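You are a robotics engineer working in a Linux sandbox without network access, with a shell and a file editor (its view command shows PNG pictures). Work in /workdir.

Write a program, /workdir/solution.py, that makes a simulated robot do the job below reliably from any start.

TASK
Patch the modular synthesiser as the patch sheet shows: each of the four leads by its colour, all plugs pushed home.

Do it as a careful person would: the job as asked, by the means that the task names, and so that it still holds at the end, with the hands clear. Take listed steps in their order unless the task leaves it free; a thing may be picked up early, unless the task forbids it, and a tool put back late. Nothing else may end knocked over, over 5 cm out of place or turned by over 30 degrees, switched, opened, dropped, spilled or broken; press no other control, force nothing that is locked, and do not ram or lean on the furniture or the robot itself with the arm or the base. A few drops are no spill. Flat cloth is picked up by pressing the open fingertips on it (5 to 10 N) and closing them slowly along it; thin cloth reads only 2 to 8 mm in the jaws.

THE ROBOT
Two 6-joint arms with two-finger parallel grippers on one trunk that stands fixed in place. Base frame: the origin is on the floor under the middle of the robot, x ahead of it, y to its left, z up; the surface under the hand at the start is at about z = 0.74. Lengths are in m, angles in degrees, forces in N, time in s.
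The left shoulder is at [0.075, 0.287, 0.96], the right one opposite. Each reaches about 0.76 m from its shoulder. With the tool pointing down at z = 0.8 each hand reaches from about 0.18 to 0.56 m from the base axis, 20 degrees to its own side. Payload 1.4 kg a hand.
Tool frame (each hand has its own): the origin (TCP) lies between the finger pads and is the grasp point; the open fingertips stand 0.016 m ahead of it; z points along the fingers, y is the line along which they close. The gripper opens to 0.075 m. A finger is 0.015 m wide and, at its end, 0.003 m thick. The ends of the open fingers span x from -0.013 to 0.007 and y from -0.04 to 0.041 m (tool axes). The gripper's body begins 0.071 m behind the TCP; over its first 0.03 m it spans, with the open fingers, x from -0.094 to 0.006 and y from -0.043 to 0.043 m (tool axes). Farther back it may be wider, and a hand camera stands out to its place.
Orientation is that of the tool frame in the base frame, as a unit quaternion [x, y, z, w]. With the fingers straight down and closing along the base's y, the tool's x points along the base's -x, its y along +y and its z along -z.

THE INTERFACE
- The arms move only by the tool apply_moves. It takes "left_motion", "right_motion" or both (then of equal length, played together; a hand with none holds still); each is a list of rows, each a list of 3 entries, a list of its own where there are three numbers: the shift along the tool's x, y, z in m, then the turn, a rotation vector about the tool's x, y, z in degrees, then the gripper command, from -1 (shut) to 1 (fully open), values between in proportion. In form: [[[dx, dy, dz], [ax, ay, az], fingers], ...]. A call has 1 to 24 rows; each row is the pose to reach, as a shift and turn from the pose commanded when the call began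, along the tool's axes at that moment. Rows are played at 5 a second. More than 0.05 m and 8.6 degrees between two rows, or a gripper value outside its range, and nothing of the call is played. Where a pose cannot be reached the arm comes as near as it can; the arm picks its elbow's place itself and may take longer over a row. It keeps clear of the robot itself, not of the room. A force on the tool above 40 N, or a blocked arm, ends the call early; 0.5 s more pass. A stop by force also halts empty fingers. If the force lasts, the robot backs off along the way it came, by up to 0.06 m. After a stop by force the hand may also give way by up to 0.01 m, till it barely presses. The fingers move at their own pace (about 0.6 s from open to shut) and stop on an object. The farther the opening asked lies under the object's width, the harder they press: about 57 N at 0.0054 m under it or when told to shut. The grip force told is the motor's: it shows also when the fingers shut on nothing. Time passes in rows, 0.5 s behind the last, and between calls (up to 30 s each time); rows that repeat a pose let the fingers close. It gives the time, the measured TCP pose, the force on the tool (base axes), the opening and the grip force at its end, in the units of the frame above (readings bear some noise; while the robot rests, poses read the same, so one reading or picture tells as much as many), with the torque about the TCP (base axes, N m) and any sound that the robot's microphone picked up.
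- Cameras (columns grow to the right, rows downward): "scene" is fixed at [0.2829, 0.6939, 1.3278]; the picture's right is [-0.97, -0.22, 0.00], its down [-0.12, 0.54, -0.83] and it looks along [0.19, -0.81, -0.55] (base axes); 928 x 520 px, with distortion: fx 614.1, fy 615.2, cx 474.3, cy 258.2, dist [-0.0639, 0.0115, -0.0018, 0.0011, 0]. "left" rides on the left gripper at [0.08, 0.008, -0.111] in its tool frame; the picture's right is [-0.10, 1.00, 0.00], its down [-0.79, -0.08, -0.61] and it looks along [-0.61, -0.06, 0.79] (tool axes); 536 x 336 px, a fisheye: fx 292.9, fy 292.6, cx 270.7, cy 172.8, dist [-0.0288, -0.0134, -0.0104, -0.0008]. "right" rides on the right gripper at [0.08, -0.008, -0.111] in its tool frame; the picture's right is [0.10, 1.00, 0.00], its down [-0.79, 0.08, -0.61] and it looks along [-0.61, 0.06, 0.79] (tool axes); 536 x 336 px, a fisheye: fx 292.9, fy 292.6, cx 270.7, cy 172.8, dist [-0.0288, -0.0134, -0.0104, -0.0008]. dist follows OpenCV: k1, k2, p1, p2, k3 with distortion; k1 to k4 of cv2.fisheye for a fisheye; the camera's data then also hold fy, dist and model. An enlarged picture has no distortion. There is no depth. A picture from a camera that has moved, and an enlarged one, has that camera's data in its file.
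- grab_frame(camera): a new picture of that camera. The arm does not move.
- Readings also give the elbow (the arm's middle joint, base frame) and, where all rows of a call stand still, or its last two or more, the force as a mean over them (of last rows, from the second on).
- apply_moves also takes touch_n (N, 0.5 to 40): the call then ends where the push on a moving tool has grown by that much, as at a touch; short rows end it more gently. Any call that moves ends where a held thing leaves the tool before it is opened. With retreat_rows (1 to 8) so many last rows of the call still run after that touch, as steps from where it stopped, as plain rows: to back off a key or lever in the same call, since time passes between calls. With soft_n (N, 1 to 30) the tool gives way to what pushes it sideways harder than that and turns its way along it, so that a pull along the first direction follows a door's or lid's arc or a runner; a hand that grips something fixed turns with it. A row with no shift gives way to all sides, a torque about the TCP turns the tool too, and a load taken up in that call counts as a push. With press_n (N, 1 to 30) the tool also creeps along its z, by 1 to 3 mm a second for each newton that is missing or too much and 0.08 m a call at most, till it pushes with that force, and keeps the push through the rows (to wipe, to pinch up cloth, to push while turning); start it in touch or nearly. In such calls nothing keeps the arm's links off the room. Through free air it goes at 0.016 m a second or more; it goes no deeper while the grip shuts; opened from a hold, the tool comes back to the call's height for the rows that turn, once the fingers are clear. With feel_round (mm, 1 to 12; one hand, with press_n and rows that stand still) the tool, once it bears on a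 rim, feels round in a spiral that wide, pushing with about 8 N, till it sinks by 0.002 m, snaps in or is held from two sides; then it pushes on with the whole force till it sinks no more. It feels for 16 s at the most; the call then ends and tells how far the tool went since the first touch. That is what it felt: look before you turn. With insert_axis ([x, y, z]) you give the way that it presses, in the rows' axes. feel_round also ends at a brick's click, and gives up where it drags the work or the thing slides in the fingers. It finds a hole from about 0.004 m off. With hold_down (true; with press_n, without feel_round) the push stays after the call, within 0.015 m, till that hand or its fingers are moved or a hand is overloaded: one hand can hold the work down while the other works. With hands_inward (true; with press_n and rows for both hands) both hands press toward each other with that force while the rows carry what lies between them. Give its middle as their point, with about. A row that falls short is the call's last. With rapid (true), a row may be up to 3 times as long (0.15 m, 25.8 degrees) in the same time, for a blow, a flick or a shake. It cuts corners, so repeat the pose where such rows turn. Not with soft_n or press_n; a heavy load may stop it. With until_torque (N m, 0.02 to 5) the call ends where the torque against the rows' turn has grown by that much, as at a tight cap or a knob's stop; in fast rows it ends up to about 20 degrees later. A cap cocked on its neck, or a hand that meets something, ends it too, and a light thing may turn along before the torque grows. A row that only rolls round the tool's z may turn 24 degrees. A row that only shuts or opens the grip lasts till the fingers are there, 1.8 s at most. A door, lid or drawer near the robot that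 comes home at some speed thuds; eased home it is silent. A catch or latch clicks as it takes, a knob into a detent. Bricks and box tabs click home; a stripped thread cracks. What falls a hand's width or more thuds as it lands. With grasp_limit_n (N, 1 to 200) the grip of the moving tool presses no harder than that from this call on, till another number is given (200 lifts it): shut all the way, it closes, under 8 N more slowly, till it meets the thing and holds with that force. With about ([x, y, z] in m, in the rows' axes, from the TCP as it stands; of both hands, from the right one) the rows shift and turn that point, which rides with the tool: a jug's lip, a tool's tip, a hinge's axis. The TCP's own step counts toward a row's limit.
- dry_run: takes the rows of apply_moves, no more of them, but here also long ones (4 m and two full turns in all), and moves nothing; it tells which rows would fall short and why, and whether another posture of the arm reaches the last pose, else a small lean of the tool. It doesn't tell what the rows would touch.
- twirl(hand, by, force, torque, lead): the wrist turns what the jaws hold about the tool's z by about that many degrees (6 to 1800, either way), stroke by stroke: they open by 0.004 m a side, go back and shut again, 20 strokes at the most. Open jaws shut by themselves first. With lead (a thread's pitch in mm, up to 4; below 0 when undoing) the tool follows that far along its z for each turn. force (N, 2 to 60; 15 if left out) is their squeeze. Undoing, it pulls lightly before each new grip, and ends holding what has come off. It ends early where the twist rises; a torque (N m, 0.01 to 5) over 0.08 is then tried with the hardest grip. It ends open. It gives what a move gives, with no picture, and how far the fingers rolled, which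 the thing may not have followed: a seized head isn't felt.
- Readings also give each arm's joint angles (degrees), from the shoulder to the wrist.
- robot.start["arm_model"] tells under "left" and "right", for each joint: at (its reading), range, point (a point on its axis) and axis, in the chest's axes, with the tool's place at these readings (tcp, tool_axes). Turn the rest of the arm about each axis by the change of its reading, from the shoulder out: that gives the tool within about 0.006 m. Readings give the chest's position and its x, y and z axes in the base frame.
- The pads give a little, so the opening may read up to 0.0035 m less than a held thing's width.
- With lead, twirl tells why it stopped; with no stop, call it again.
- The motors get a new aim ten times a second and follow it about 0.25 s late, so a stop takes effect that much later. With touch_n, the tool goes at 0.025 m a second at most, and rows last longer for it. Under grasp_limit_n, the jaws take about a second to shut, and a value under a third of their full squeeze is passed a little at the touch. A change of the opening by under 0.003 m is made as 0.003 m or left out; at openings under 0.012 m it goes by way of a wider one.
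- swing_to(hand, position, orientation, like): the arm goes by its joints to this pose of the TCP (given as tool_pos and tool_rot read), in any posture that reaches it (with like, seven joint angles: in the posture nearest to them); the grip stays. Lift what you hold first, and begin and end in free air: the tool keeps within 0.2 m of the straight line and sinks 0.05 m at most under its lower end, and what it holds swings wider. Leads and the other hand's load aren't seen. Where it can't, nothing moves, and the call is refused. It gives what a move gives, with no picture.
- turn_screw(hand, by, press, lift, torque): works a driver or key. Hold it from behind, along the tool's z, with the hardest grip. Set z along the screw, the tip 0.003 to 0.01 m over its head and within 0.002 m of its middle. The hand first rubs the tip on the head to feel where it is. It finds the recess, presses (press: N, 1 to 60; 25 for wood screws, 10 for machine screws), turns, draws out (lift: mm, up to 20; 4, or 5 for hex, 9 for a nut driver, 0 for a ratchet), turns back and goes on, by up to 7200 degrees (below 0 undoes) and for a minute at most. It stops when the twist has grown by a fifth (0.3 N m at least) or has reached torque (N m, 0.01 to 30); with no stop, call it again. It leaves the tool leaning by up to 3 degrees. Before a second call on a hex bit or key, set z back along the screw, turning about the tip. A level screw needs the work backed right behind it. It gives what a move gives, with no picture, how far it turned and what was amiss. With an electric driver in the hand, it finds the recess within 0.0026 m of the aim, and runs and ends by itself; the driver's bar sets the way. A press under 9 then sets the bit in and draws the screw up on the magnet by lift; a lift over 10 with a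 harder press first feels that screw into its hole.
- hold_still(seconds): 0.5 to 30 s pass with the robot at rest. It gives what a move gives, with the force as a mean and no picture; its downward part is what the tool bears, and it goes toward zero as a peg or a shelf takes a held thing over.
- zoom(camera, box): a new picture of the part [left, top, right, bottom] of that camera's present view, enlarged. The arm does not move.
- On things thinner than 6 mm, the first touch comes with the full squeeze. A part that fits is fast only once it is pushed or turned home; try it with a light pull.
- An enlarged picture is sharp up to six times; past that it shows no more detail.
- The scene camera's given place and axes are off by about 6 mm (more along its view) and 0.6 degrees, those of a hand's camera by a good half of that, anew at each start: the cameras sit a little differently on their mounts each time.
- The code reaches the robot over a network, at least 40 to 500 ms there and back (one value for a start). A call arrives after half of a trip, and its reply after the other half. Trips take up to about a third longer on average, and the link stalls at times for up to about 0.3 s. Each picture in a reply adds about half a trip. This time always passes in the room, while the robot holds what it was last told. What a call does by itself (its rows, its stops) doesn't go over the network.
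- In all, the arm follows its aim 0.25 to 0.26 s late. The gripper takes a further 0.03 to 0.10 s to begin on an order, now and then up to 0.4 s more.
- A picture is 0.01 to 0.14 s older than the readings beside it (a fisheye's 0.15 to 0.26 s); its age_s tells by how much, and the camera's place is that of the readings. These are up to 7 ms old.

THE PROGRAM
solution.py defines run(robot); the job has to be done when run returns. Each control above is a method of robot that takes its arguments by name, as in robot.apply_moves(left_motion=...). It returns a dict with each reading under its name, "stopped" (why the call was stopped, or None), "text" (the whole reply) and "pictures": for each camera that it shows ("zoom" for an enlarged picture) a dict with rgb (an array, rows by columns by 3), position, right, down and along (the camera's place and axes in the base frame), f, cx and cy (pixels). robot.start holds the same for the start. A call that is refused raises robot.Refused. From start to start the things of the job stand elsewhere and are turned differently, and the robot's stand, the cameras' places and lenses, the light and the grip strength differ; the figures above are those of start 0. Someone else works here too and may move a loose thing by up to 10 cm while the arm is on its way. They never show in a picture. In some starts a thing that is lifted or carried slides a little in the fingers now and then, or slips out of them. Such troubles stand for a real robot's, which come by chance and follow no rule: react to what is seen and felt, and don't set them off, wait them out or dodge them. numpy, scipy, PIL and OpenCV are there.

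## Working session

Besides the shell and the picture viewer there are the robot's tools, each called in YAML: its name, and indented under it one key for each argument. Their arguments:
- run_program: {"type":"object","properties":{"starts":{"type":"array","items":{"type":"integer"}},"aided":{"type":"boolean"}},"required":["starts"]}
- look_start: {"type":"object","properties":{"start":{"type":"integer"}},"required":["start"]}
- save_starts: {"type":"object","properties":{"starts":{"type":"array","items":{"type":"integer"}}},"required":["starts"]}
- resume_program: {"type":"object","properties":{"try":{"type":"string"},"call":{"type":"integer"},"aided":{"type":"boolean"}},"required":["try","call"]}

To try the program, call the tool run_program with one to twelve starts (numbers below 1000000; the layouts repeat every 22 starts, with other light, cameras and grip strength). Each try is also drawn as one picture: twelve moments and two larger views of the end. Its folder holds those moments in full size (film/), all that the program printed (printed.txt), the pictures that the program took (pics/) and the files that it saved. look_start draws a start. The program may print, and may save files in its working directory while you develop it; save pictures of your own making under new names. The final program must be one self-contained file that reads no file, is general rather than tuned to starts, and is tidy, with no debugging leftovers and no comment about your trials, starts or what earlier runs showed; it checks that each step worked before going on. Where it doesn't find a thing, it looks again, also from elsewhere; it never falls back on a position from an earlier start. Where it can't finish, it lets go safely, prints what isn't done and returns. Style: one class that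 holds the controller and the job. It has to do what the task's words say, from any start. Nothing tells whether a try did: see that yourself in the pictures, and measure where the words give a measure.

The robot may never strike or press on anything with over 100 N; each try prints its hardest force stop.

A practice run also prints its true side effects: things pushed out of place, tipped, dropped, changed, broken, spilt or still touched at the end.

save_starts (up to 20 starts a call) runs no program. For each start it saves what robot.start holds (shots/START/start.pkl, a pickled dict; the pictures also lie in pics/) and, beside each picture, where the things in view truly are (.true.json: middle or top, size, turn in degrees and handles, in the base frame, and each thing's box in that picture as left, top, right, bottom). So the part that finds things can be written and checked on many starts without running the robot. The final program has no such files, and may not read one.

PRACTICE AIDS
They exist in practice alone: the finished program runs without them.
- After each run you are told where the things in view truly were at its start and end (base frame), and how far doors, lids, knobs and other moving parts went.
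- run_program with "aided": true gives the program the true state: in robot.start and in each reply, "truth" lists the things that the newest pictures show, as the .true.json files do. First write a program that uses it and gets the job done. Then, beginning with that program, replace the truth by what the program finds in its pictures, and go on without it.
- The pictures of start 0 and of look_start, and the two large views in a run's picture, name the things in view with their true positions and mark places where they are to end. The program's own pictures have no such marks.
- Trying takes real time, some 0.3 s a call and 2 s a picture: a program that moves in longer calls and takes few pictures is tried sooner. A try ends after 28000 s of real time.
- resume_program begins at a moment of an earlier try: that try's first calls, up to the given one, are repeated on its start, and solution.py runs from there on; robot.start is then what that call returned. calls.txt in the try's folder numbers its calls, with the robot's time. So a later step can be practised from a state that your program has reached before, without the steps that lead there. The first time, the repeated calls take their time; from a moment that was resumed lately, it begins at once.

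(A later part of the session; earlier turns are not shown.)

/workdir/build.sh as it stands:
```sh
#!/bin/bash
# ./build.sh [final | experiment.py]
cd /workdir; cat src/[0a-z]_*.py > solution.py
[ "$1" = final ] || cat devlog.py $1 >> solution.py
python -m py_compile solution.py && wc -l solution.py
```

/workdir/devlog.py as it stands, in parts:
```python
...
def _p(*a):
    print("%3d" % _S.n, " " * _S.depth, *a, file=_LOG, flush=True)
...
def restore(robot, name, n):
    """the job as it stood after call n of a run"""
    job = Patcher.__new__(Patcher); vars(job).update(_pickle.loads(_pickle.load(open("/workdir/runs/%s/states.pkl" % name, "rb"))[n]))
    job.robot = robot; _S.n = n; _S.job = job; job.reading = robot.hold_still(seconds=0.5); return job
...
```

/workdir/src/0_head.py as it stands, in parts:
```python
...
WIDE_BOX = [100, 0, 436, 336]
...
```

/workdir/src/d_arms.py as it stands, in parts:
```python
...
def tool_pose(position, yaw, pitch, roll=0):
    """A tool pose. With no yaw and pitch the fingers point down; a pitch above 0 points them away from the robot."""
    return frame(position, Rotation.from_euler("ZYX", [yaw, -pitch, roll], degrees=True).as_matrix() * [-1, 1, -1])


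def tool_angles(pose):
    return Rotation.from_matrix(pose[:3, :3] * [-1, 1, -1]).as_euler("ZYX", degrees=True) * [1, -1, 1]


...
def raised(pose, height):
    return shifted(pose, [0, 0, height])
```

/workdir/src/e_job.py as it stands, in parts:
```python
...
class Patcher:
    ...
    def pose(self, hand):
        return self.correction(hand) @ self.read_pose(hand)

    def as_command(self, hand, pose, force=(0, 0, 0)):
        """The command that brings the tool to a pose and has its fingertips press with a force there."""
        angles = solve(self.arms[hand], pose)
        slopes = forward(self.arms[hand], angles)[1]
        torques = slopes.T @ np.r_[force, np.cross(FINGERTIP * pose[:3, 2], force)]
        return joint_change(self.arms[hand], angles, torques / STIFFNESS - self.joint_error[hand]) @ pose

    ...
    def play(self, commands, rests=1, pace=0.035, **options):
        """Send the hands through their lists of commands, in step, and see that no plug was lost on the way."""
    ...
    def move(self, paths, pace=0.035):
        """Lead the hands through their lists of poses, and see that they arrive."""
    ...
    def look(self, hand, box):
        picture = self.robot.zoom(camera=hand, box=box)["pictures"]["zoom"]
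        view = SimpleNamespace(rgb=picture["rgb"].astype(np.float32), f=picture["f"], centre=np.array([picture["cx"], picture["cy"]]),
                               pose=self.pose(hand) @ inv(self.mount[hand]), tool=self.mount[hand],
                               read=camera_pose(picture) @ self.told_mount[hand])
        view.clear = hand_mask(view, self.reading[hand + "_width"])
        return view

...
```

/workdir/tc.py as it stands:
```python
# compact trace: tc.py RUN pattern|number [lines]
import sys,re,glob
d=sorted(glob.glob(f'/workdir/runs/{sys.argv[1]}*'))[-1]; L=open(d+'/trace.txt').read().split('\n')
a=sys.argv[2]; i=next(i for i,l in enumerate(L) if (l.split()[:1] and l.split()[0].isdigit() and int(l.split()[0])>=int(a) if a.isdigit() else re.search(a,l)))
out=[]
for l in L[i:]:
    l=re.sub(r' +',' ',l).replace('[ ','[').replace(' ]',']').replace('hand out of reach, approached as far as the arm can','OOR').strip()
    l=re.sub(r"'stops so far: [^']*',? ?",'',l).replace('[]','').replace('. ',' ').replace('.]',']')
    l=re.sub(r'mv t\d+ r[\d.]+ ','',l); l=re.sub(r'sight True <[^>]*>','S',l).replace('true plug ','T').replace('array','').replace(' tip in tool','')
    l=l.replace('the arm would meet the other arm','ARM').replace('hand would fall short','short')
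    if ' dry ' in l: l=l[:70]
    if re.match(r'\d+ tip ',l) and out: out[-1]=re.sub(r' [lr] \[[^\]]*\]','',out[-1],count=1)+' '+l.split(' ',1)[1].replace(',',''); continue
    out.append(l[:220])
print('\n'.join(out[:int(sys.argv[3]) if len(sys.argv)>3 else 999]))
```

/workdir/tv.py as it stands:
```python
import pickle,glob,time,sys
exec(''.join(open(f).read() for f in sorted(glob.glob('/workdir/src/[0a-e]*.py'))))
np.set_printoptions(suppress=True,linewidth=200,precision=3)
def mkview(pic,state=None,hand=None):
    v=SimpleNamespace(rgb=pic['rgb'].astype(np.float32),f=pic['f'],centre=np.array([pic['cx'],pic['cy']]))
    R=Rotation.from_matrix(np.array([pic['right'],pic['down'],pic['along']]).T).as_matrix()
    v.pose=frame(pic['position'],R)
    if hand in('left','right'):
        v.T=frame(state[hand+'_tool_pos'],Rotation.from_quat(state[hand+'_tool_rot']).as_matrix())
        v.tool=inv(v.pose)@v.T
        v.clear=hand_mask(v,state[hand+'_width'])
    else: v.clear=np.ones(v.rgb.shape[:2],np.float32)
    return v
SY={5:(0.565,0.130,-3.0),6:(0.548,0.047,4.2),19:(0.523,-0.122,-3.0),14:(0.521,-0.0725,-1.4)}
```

View /workdir/view/m.png

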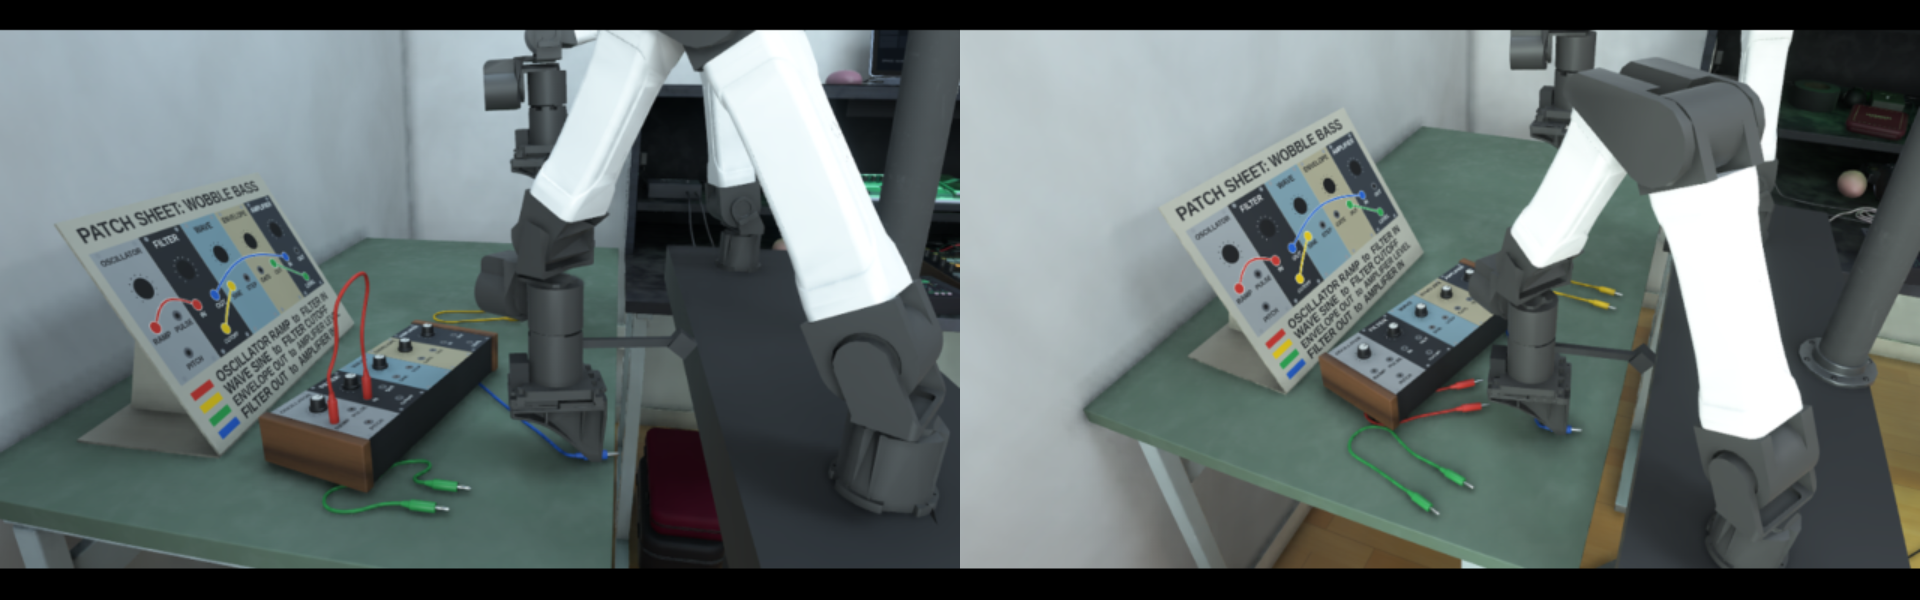

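```bash
cd /workdir && cat > x3.py <<'EOF'
def tr(j, hand="right", colour="blue", box=WIDE_BOX):
    j.look(hand, box)
    _p("T", [(t["name"][:6], np.array(t["centre"]) * 1e3, t["yaw"], t["tilt"], t["foot_top_z"][0]) for t in _S.truth if t["name"] in (colour + " patch plug", "modular synthesiser")])
def experiment(robot):
    j = restore(robot, "019_start101", 147)
    P = j.panel
    j.move({"right": [P @ tool_pose([-0.09, -0.33, 0.1], 30, 20), P @ tool_pose([-0.075, -0.27, 0.025], 50, 38)]}); tr(j, box=[130, 0, 410, 200]); tr(j, box=[220, 60, 340, 160])
    here = j.pose("left"); yaw, pitch, _ = tool_angles(here)
    j.move({"left": [raised(here, 0.06)]})
    for z in (0.1, 0.14, 0.16, 0.18, 0.195, 0.21, 0.225, 0.24, 0.255, 0.27, 0.285):
        goal = P @ tool_pose([-0.1, -0.09, z - 0.058], yaw, pitch)
        j.play({"left": [j.as_command("left", goal)]}, pace=0.01); tr(j, box=[130, 0, 410, 200])
EOF
./build.sh x3.py
```

```text
1323 solution.py
```

resume_program:
  try: "019_start101"
  call: 147
  aided: true

```text
start 101: the program ran to its end; ended at 203 s after 25 calls; force stops 0; side effects: ms blue lead a is still touched; picture: runs/020_start101/film.png
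truly, at the start (base frame, m): red synthesiser lead middle [0.456, 0.112, 0.743]; red patch plug middle [0.366, 0.14, 0.745], turned -94.0 degrees; red patch plug middle [0.363, 0.096, 0.745], turned -94.0 degrees; yellow synthesiser lead middle [0.514, -0.3, 0.743]; yellow patch plug middle [0.42, -0.3, 0.745], turned -77.0 degrees; yellow patch plug middle [0.43, -0.342, 0.745], turned -77.0 degrees; green synthesiser lead middle [0.484, 0.191, 0.742]; green patch plug middle [0.428, 0.235, 0.745], turned -104.0 degrees; green patch plug middle [0.417, 0.192, 0.745], turned -104.0 degrees; blue synthesiser lead middle [0.463, -0.117, 0.743]; blue patch plug middle [0.372, -0.096, 0.745], turned -90.0 degrees; blue patch plug middle [0.372, -0.14, 0.745], turned -90.0 degrees; filter knob middle [0.571, 0.097, 0.805], turned to 0.0 degrees (shut -135.0, open 135.0); oscillator knob middle [0.571, 0.157, 0.805], turned to 0.0 degrees (shut -135.0, open 135.0); wave knob middle [0.571, 0.037, 0.805], turned to 0.0 degrees (shut -135.0, open 135.0); modular synthesiser middle [0.549, 0.037, 0.77], turned -90.0 degrees
truly, at the end (base frame, m): red synthesiser lead middle [0.531, 0.139, 0.898]; red patch plug middle [0.537, 0.173, 0.808], turned -128.0 degrees; red patch plug middle [0.537, 0.113, 0.808], turned -46.0 degrees; yellow synthesiser lead middle [0.514, -0.3, 0.743]; yellow patch plug middle [0.42, -0.3, 0.745], turned -77.0 degrees; yellow patch plug middle [0.43, -0.342, 0.745], turned -77.0 degrees; green synthesiser lead middle [0.483, 0.192, 0.742]; green patch plug middle [0.428, 0.235, 0.745], turned -104.0 degrees; green patch plug middle [0.416, 0.195, 0.745], turned -105.0 degrees; blue synthesiser lead middle [0.489, -0.098, 0.783]; blue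 patch plug middle [0.426, -0.054, 0.895], turned -95.0 degrees; blue patch plug middle [0.538, -0.212, 0.745], turned 14.0 degrees; amplifier knob middle [0.569, -0.083, 0.805], turned to 0.0 degrees (shut -135.0, open 135.0); envelope knob middle [0.57, -0.023, 0.805], turned to -0.0 degrees (shut -135.0, open 135.0); wave knob middle [0.57, 0.037, 0.805], turned to 0.0 degrees (shut -135.0, open 135.0); modular synthesiser middle [0.548, 0.038, 0.77], turned -90.0 degrees
truly, parts that move: filter knob turns from -135 (shut) to 135 (open) degrees: 0 at the start, 0 to 0 on the way, 0 at the end; oscillator knob turns from -135 (shut) to 135 (open) degrees: 0 at the start, 0 to 0 on the way, 0 at the end; wave knob turns from -135 (shut) to 135 (open) degrees: 0 at the start, 0 to 0 on the way, 0 at the end; amplifier knob turns from -135 (shut) to 135 (open) degrees: 0 at the start, 0 to 0 on the way, 0 at the end; envelope knob turns from -135 (shut) to 135 (open) degrees: 0 at the start, 0 to 0 on the way, -0 at the end
FAILED Refused('row 11 steps farther than a row can; nothing moved')
calls 172 real 332
```

```bash
cd /workdir && python tc.py 020 148 | cut -c1-210; python rv.py 020 3 600 149 150 163 167 169 171
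```

```text
149 12 r [471.1 -236.5 833.3] [41.6 39.7 3.2] F[-0.7 -0.8 0.7] w74.7 g0
150 T [('blue p', ([371., -76., 745]), -99.0, 90, 0.74), ('blue p', ([372., -140., 745]), -90.0, 90, 0.74), ('modula', ([549., 37., 770]), -90.0, 0, 0.74)]
151 T [('blue p', ([371., -76., 745]), -99.0, 90, 0.74), ('blue p', ([372., -140., 745]), -90.0, 90, 0.74), ('modula', ([549., 37., 770]), -90.0, 0, 0.74)]
152 3 l [379.8 -75.9 814.1] [-8 -0.7 -1.5] F[0.6 -0.5 -1.7] w9.3 g58
153 2 l [377.1 -73.7 817.3] [-8.2 -1.6 -0.8] F[1.7 -0.3 -1.9] w9.3 g58
154 10 l [389.7 -66.4 825.6] [-8.5 0.6 -0.5] F[-1.7 1.8 -1.1] w9.3 g58 ['left OOR: row 3 (row 3: joint 4 at its end (1 is at the shoulder); short by 0.005 m and 1.0 degrees)']
155 T [('blue p', ([389., -70., 811]), -100.0, 87, 0.805), ('blue p', ([373., -141., 745]), -88.0, 90, 0.74), ('modula', ([549., 37., 770]), -90.0, 0, 0.74)]
156 10 l [410.1 -62.6 839.5] [-9.1 4.5 -1.1] F[0.6 0.3 -3.9] w9.3 g58 ['left OOR: row 4 (row 4: joint 4 at its end (1 is at the shoulder); short by 0.009 m and 4.0 degrees)']
157 T [('blue p', ([410., -66., 825]), -100.0, 84, 0.817), ('blue p', ([373., -141., 745]), -88.0, 90, 0.74), ('modula', ([549., 37., 770]), -90.0, 0, 0.74)]
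158 9 l [410.6 -61.9 839.8] [-9.1 4.5 -1.1] F[1.6 -0.9 -2.8] w9.3 g58 ['left OOR: row 1 (row 1: joint 4 at its end (1 is at the shoulder); short by 0.007 m and 1.0 degrees)']
159 T [('blue p', ([411., -65., 826]), -100.0, 84, 0.818), ('blue p', ([373., -141., 745]), -88.0, 90, 0.74), ('modula', ([549., 37., 770]), -90.0, 0, 0.74)]
160 10 l [410.7 -60.5 839.3] [-9.1 4.3 -0.9] F[1.3 -0.4 -4.1] w9.3 g58 ['left OOR: row 1 (row 1: joint 4 at its end (1 is at the shoulder); short by 0.009 m and 1.0 degrees)']
161 T [('blue p', ([411., -63., 825]), -100.0, 84, 0.817), ('blue p', ([373., -141., 745]), -88.0, 90, 0.74), ('modula', ([549., 37., 770]), -90.0, 0, 0.74)]
162 12 l [411.2 -57.7 839.2] [-8.9 3.9 -1] F[0.9 -0.6 -2.8] w9.3 g58 ['left OOR: row 1 (row 1: joint 4 at its end (1 is at the shoulder); short by 0.008 m and 1.0 degrees)']
163 T [('blue p', ([410., -62., 825]), -100.0, 84, 0.817), ('blue p', ([373., -141., 745]), -88.0, 90, 0.74), ('modula', ([549., 37., 770]), -90.0, 0, 0.74)]
164 13 l [420.8 -56 859] [-9.3 7.3 -0.8] F[0.2 -0.1 -7.1] w9.3 g58 ['left OOR: row 4 (row 4: joint 4 at its end (1 is at the shoulder); short by 0.006 m and 0.0 degrees)']
165 T [('blue p', ([422., -61., 846]), -100.0, 81, 0.837), ('blue p', ([385., -146., 745]), -86.0, 90, 0.74), ('modula', ([549., 37., 770]), -90.0, 0, 0.74)]
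166 12 l [421.7 -55.7 862] [-9.3 7.6 -0.9] F[1.8 0.2 -7.7] w9.3 g58 ['left OOR: row 1 (row 1: joint 4 at its end (1 is at the shoulder); short by 0.008 m and 1.0 degrees)']
167 T [('blue p', ([422., -60., 848]), -100.0, 81, 0.839), ('blue p', ([389., -149., 745]), -85.0, 90, 0.74), ('modula', ([549., 37., 770]), -90.0, 0, 0.74)]
168 14 l [423 -53 872.1] [-9.3 8.4 -0.6] F[3.2 -1.4 -8.5] w9.3 g58 ['left OOR: row 3 (row 3: joint 4 at its end (1 is at the shoulder); short by 0.007 m and 1.0 degrees)']
169 T [('blue p', ([423., -57., 859]), -100.0, 80, 0.85), ('blue p', ([400., -163., 745]), -76.0, 90, 0.739), ('modula', ([549., 37., 770]), -90.0, 0, 0.74)]
170 14 l [427.2 -50.1 906.9] [-9.7 12.1 -1.3] F[-0.9 1 -6.6] w8.7 g58 ['left OOR: row 4 (row 4: joint 4 at its end (1 is at the shoulder); short by 0.005 m and 2.0 degrees)']
171 T [('blue p', ([426., -54., 894]), -95.0, 103, 0.882), ('blue p', ([538., -212., 745]), 14.0, 90, 0.739), ('modula', ([548., 38., 770]), -90.0, 0, 0.74)]
172 ! play Refused('row 11 steps farther than a row can; nothing moved')
172 ^^^^^^^^^^^^^
File "solution.py", line 694, in play
self.reading = self.robot.apply_moves(**motions, **options)
~~~~~~~~~~~~~~~~~~~~~~^^^^^^^^^^^^^^^^^^^^^^
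File "solution.py", line 1240, in call
_S.n += 1; t = _time.time(); m = getattr(s.r, name)(**kw)
~~~~~~~~~~~~~~~~~~^^^^^^
~~~~~~~~~~~~^^
Refused: row 11 steps farther than a row can; nothing moved

Traceback (most recent call last):
  File "/workdir/rv.py", line 24, in <module>
    V=views(sys.argv[1]); ns=[]
  File "/workdir/rv.py", line 8, in views
    assert len(fs)==len(V),(len(fs),len(V))
           ^^^^^^^^^^^^^^^
AssertionError: (12, 11)
```

View /workdir/view/m.png

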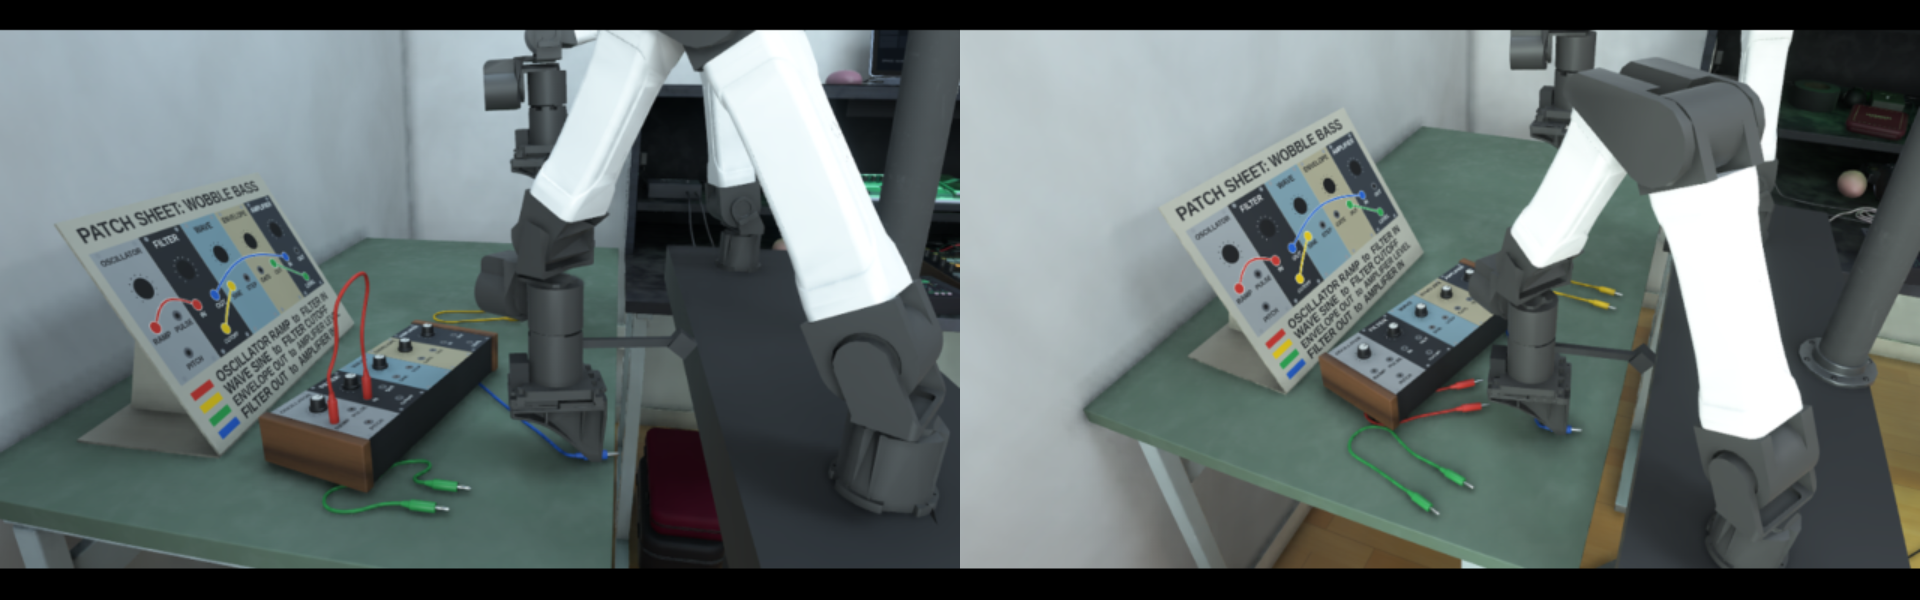

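```bash
cd /workdir && sed -i 's/    assert len(fs)==len(V),(len(fs),len(V))/    fs=fs[len(fs)-len(V):]/' rv.py && python rv.py 020 2 800 150 151 169 171
```

```text
[150, 151, 169, 171]
```

View /workdir/view/m.png

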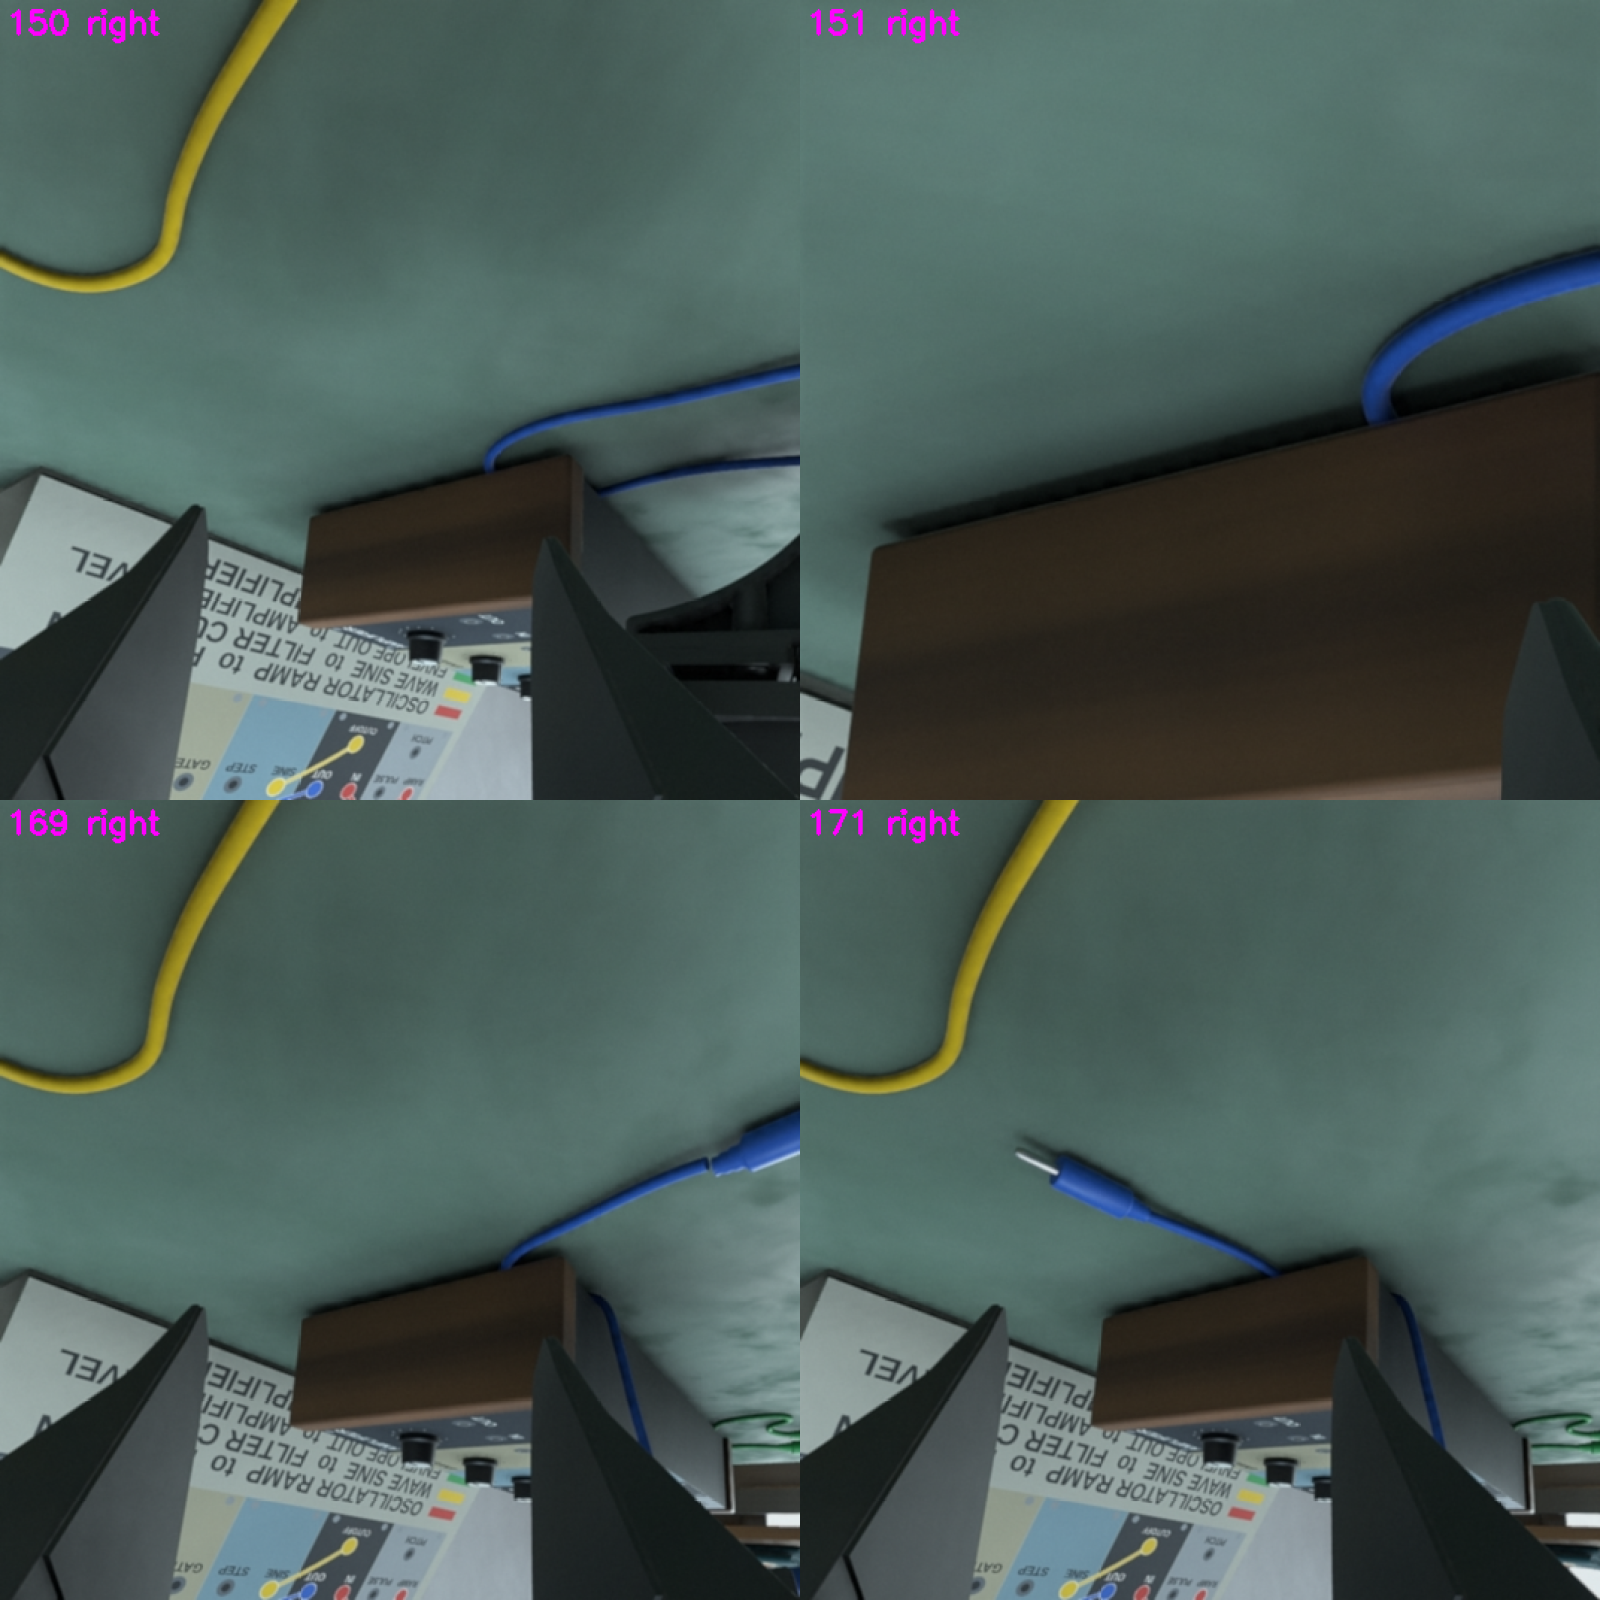

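```bash
cd /workdir && cat > x3.py <<'EOF'
def tr(j, hand="right", colour="blue", box=WIDE_BOX):
    j.look(hand, box)
    _p("T", [(np.array(t["centre"]) * 1e3, t["yaw"], t["tilt"]) for t in _S.truth if t["name"] in (colour + " patch plug", "modular synthesiser")])
def experiment(robot):
    j = restore(robot, "019_start101", 147)
    P = j.panel
    j.move({"right": [P @ tool_pose([-0.09, -0.33, 0.1], 30, 20), P @ tool_pose([-0.075, -0.27, 0.025], 50, 38)]})
    here = j.pose("left"); yaw, pitch, _ = tool_angles(here)
    j.move({"left": [raised(here, 0.04), P @ tool_pose([-0.1, -0.09, 0.03], yaw, 25)]})
    for z in (0.16, 0.2, 0.23, 0.26, 0.28, 0.3, 0.32, 0.34, 0.36, 0.38, 0.40):
        goal = P @ tool_pose([-0.085, -0.09, z - 0.058], yaw, 25 + (z - 0.16) * 150)
        j.play({"left": [j.as_command("left", goal)]}, pace=0.007); tr(j, box=[130, 0, 410, 200])
EOF
./build.sh x3.py
```

```text
1323 solution.py
```

resume_program:
  try: "019_start101"
  call: 147
  aided: true

```text
start 101: the program ran to its end; ended at 209 s after 26 calls; force stops 0; side effects: ms blue lead a is still touched; picture: runs/021_start101/film.png
truly, at the start (base frame, m): red synthesiser lead middle [0.456, 0.112, 0.743]; red patch plug middle [0.366, 0.14, 0.745], turned -94.0 degrees; red patch plug middle [0.363, 0.096, 0.745], turned -94.0 degrees; yellow synthesiser lead middle [0.514, -0.3, 0.743]; yellow patch plug middle [0.42, -0.3, 0.745], turned -77.0 degrees; yellow patch plug middle [0.43, -0.342, 0.745], turned -77.0 degrees; green synthesiser lead middle [0.484, 0.191, 0.742]; green patch plug middle [0.428, 0.235, 0.745], turned -104.0 degrees; green patch plug middle [0.417, 0.192, 0.745], turned -104.0 degrees; blue synthesiser lead middle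 [0.463, -0.117, 0.743]; blue patch plug middle [0.372, -0.096, 0.745], turned -90.0 degrees; blue patch plug middle [0.372, -0.14, 0.745], turned -90.0 degrees; filter knob middle [0.571, 0.097, 0.805], turned to 0.0 degrees (shut -135.0, open 135.0); oscillator knob middle [0.571, 0.157, 0.805], turned to 0.0 degrees (shut -135.0, open 135.0); wave knob middle [0.571, 0.037, 0.805], turned to 0.0 degrees (shut -135.0, open 135.0); modular synthesiser middle [0.549, 0.037, 0.77], turned -90.0 degrees
truly, at the end (base frame, m): red synthesiser lead middle [0.532, 0.141, 0.901]; red patch plug middle [0.539, 0.175, 0.811], turned -130.0 degrees; red patch plug middle [0.537, 0.115, 0.81], turned -49.0 degrees; yellow synthesiser lead middle [0.514, -0.3, 0.743]; yellow patch plug middle [0.42, -0.3, 0.745], turned -77.0 degrees; yellow patch plug middle [0.43, -0.342, 0.745], turned -77.0 degrees; green synthesiser lead middle [0.484, 0.193, 0.743]; green patch plug middle [0.428, 0.235, 0.745], turned -103.0 degrees; green patch plug middle [0.416, 0.196, 0.745], turned -104.0 degrees; blue synthesiser lead middle [0.51, -0.058, 1.006]; blue patch plug middle [0.471, -0.059, 1.121], turned -112.0 degrees; blue patch plug middle [0.517, -0.087, 0.859], turned 82.0 degrees; amplifier knob middle [0.562, -0.081, 0.805], turned to 0.0 degrees (shut -135.0, open 135.0); envelope knob middle [0.565, -0.021, 0.806], turned to 0.0 degrees (shut -135.0, open 135.0); modular synthesiser middle [0.545, 0.04, 0.772], turned -92.0 degrees; wave knob middle [0.567, 0.039, 0.806], turned to 0.0 degrees (shut -135.0, open 135.0)
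truly, parts that move: filter knob turns from -135 (shut) to 135 (open) degrees: 0 at the start, 0 to 0 on the way, 0 at the end; oscillator knob turns from -135 (shut) to 135 (open) degrees: 0 at the start, 0 to 0 on the way, 0 at the end; wave knob turns from -135 (shut) to 135 (open) degrees: 0 at the start, 0 to 0 on the way, 0 at the end; amplifier knob turns from -135 (shut) to 135 (open) degrees: 0 at the start, 0 to 0 on the way, 0 at the end; envelope knob turns from -135 (shut) to 135 (open) degrees: 0 at the start, 0 to 0 on the way, 0 at the end
calls 173 real 84
```

```bash
cd /workdir && python tc.py 021 150 24 | cut -c1-150; python rv.py 021 4 360 158-174
```

```text
150 7 l [444.2 -50.7 815.8] [-10.2 21 -1.1] F[0.8 -1.6 0.1] w9.3 g57
151 2 l [447.7 -49.9 821.5] [-10.4 22 -1.4] F[-2.7 2.3 -2.5] w9.3 g58
152 12 l [450.1 -49.2 868.3] [-11.1 18.2 -0.2] F[-1.1 -0.8 -8] w9.3 g58
153 T [(([449., -54., 855]), -102.0, 73), (([395., -157., 745]), -80.0, 90), (([549., 37., 770]), -90.0, 0)]
154 7 l [450.8 -45.6 897.8] [-11.8 22.8 0.3] F[0.7 -1.5 -8.5] w8.4 g58
155 T [(([449., -50., 885]), -101.0, 94), (([526., -221., 745]), 9.0, 90), (([549., 37., 770]), -90.0, 0)]
156 6 l [447 -44.6 922.4] [-12.4 26.2 0.5] F[0.8 -2.9 -9.5] w8.4 g58
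157 T [(([446., -49., 910]), -103.0, 91), (([553., -188., 746]), 19.0, 92), (([549., 37., 770]), -90.0, 0)]
158 6 l [447.8 -43.8 951.7] [-13.1 30.4 1.3] F[1.1 -1.4 -7.9] w8.4 g58
159 T [(([447., -49., 940]), -104.0, 87), (([553., -149., 746]), 14.0, 95), (([549., 37., 770]), -90.0, 0)]
160 4 l [446.5 -44.5 964.5] [-13.7 32.1 1.4] F[-1.5 1.1 -11.4] w8.4 g58
161 T [(([446., -50., 953]), -106.0, 85), (([525., -151., 746]), -7.0, 95), (([549., 37., 770]), -90.0, 0)]
162 4 l [442.5 -44.4 968.3] [-15.4 32.6 3.1] F[3.8 -4.5 -11.8] w8.4 g58
163 T [(([442., -50., 956]), -106.0, 86), (([524., -151., 746]), -5.0, 94), (([549., 37., 770]), -90.0, 0)]
164 4 l [444.6 -45 992.9] [-16 36.4 3.3] F[3.5 -2.6 -11.2] w8.4 g58
165 T [(([445., -50., 981]), -107.0, 84), (([520., -151., 760]), 21.0, 88), (([556., 37., 781]), -90.0, 12)]
166 4 l [446.6 -47.3 1026.7] [-15.9 41 2.9] F[0.7 -0.2 -9.3] w8.7 g58
167 T [(([447., -54., 1017]), -108.0, 80), (([509., -109., 746]), -138.0, 82), (([545., 40., 776]), -91.0, 3)]
168 4 l [445.4 -46.6 1029.5] [-17.6 41.7 4.5] F[3.2 -4.7 -9] w8.7 g58
169 T [(([446., -53., 1019]), -109.0, 80), (([507., -108., 747]), -140.0, 80), (([545., 41., 777]), -92.0, 4)]
170 4 l [450.4 -51.1 1062] [-17.8 47.5 4.5] F[1.3 -2 1.7] w8.7 g58 stopped in row 4 (left hand): the arm was blocked; the commanded pose is now the me
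171 T [(([452., -57., 1055]), -111.0, 74), (([465., -99., 798]), 62.0, 59), (([545., 40., 772]), -92.0, 1)]
172 12 l [469.5 -53 1126.4] [-11.5 58 -0.3] F[-0.6 0.9 -1.4] w8.7 g58 
173 T [(([471., -59., 1121]), -112.0, 63), (([515., -86., 859]), 82.0, 45), (([545., 40., 772]), -92.0, 1)]
[159, 161, 163, 165, 167, 169, 171, 173]
```

View /workdir/view/m.png

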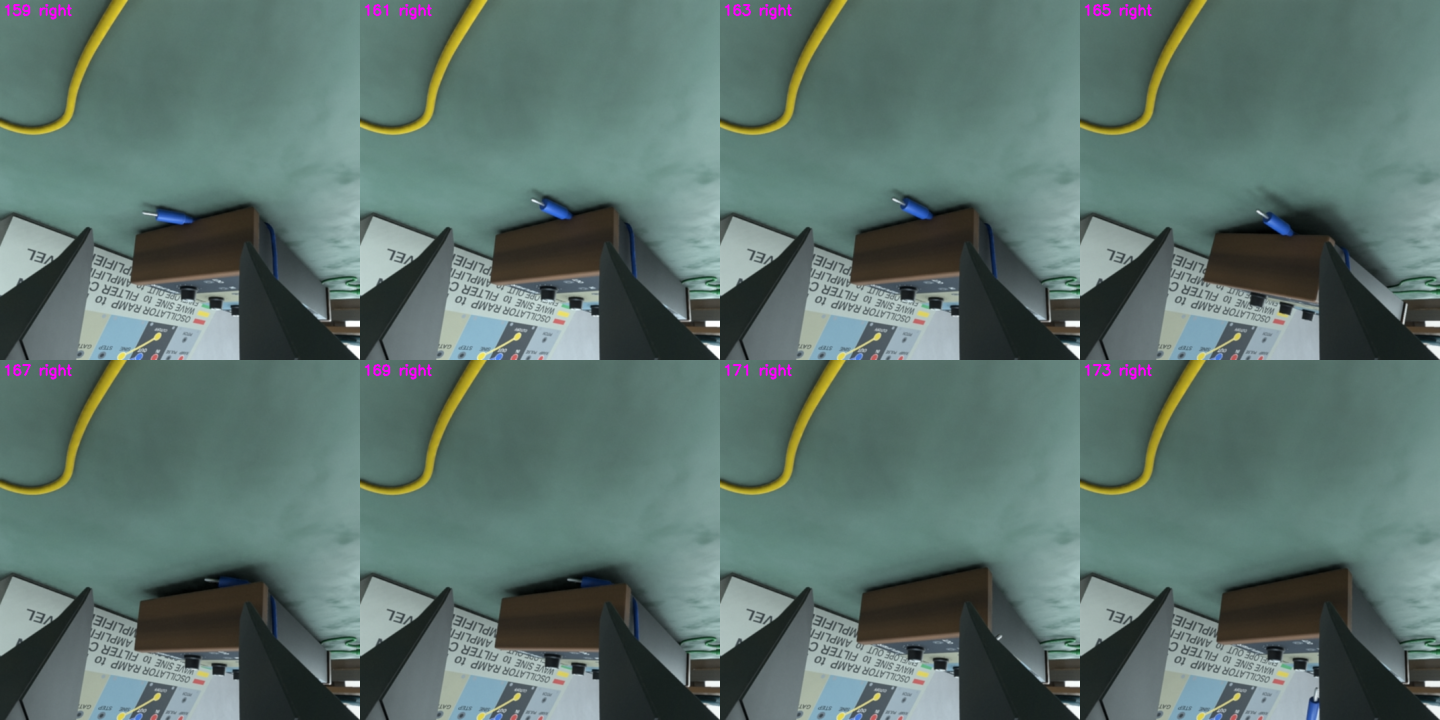

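```bash
cd /workdir && t(){ echo "== $1"; python tc.py 019_start$1 $2 $3 | grep -v 'leave_plug\|shut_on\|free_spot' | cut -c1-120; }; t 105 137 12; t 106 22 12; t 109 429 12; t 107 345 14; t 108 720 1 >/dev/null; grep -n "pick left blue" runs/019_start108/trace.txt | head -1; t 108 748 14
```

```text
== 105
137 < survey [[<[352.4 -156 746.4] h-22>,<[369.4 -115.8 746.8] h-23>],arr]
137 > take_plug left blue [[<[352.4 -156 746.4] h-22>,<[369.4 -115.8 746.8] h-23>],arr]
138 9 r [315.1 -392.3 969.5] [-1.8 -1.3 -0.6] F[-1.5 0.6 0.3] w74.8 g0
138 > pick left blue <[369.4 -115.8 746.8] h-23> carrying_grasp
140 12 l [385 -142.9 807.3] [-18.6 15.3 -5.4] F[-3.9 5.1 0] w59.8 g0
141 plug_near <[370.7 -125.4 748.2] h-23> err [-15.1 5.7 3.1] 1 tilt -0.3 true 0
142 dry left short: row 1 (row 1: the arm can't take that pose from th
144 5 l [386.3 -158.2 788.5] [-17.5 27.7 -7.1] F[1.9 -3.8 -0.4] w29.9 g0
145 plug_near None
146 2 l [385.9 -156.7 814.7] [-17.5 27.4 -6.9] F[-0.2 0 -0.4] w29.9 g0
146 < pick False
146 > survey blue 2
== 106
22 < survey [[<[400.8 76.1 746] h33>,<[377.8 115.5 746.1] h31>],arr]
22 > take_plug right red [[<[400.8 76.1 746] h33>,<[377.8 115.5 746.1] h31>],arr]
23 8 l [303.3 345.5 972.7] [2.9 -4.9 -1.7] F[-0.1 -0.3 0.3] w75.0 g0
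23 > pick right red <[400.8 76.1 746] h33> carrying_grasp
25 12 r [401.6 75.1 794.8] [36.9 34.9 -2] F[-0.5 -0.7 -0.4] w60.0 g0
26 plug_near None
27 2 r [400.6 74.4 820.3] [36.9 34.7 -2.1] F[-1.1 -1.9 -0.3] w60.0 g0
27 < pick False
27 > survey red 2
28 9 l [325.6 121.6 1000.5] [3 -2.8 -0] F[2.5 -1.5 0.7] w75.0 g0 r [326.5 -122.4 997.6] [3.2 -3.4 -0.2] F[-1 0 -1.9] w60
30 < survey [[<[399.8 74.1 745.8] h33>,<[376.9 113.7 745.9] h31>],arr]
31 8 l [303.9 341.1 971.5] [3.3 -5.1 -1.3] F[0.6 0.2 -0.3] w75.0 g0
== 109
429 < survey [[<[324.4 159.6 744.9] h-9>,<[331.1 203.2 745] h-9>],arr]
429 > take_plug right green [[<[324.4 159.6 744.9] h-9>,<[331.1 203.2 745] h-9>],arr]
430 10 l [302.2 436.3 970] [-1 -3.5 -4.2] F[-0.8 -0.1 -0.6] w74.5 g0
430 > pick right green <[324.4 159.6 744.9] h-9> carrying_grasp
431 dry right short: row 1 (row 1: the arm can't take that pose from t
433 13 r [323.3 192 808.3] [-9.6 27.3 5.8] F[-1 -1.9 -0.7] w59.8 g0
434 plug_near <[329.7 162.6 747.4] h-9> err [6.6 -6.9 3.4] -3 tilt 5.5 true 0
436 5 r [324.2 191 780.4] [-9.3 27.1 4.7] F[-0.7 0.7 0.6] w29.7 g0
437 plug_near None
438 3 r [327 191.4 812.4] [-9.6 27.4 5.1] F[-0.3 -0.7 -0.3] w29.7 g0
438 < pick False
438 > survey green 2
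== 107
345 10 r [301.6 -273.7 969.6] [-2.9 -6 -0] F[1.3 0.3 -0.3] w75.0 g0
346 > pick left yellow <[262.2 1.1 749.2] h0> plugging_grasp
348 12 l [279.3 -3.7 804.7] [-1.8 -29.3 0.2] F[-0.6 0.8 0.2] w60.0 g0
349 plug_near None
350 2 l [278.4 -1.9 833.2] [-1.6 -29.4 0.8] F[-1.3 1.3 -1.1] w60.0 g0
350 < pick False
350 > survey yellow 2
351 8 l [330.2 110.1 1003.7] [-1.4 0.1 0.2] F[0.4 0.2 0.2] w60.0 g0 r [327.3 -126.7 1000] [-2.9 -2.3 -1] F[-1.2 -1.2 -1.
353 < survey [[<[310.5 -159.2 746.3] h51>,<[263.2 -0.7 745.7] h-5>],arr]
354 6 r [304.2 -275.1 969.9] [-3.4 -5.6 -0.5] F[0.7 0.4 0.8] w75.0 g0
355 > pick left yellow <[263.2 -0.7 745.7] h-5> plugging_grasp
357 10 l [282.5 -9.3 800.8] [-7.1 -29.6 0.1] F[1.7 0.2 0] w60.0 g0
358 plug_near None
359 2 l [285.1 -10.5 830.8] [-6.9 -27.7 0.3] F[-0.1 -0.4 -0.8] w60.0 g0
1043:751     > pick left blue <[284.6 -13.7 746.2] h-11> carrying_grasp
== 108
748 inspect True [23.9 0.2 27.8] axis 30.3 -0.3
748 < regrip True
748 > carry_low right <[280 -110 770] h170>
749 6 r [290.2 -101.7 768.7] [-11.2 -27.8 0.4] F[0.3 0.1 -0.2] w9.1 g58
749 > take_plug left blue
749 > survey blue 1
750 6 l [335.3 121.1 1002.3] [1.5 0.5 0.2] F[-1.5 1 -0.5] w74.9 g0
751 < survey [[<[284.6 -13.7 746.2] h-11>],arr]
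751 > pick left blue <[284.6 -13.7 746.2] h-11> carrying_grasp
752 dry left short: row 1, 2, 3 (row 1: ARM; short by 0.033 m and 2.0 
753 dry left short: row 1, 2, 3 (row 1: ARM; short by 0.049 m and 3.0 
754 dry left short: row 1, 2, 3 (row 1: ARM; short by 0.056 m and 6.0 
755 dry left short: row 1, 2, 3 (row 1: ARM; short by 0.02 m and 0.0 d
```

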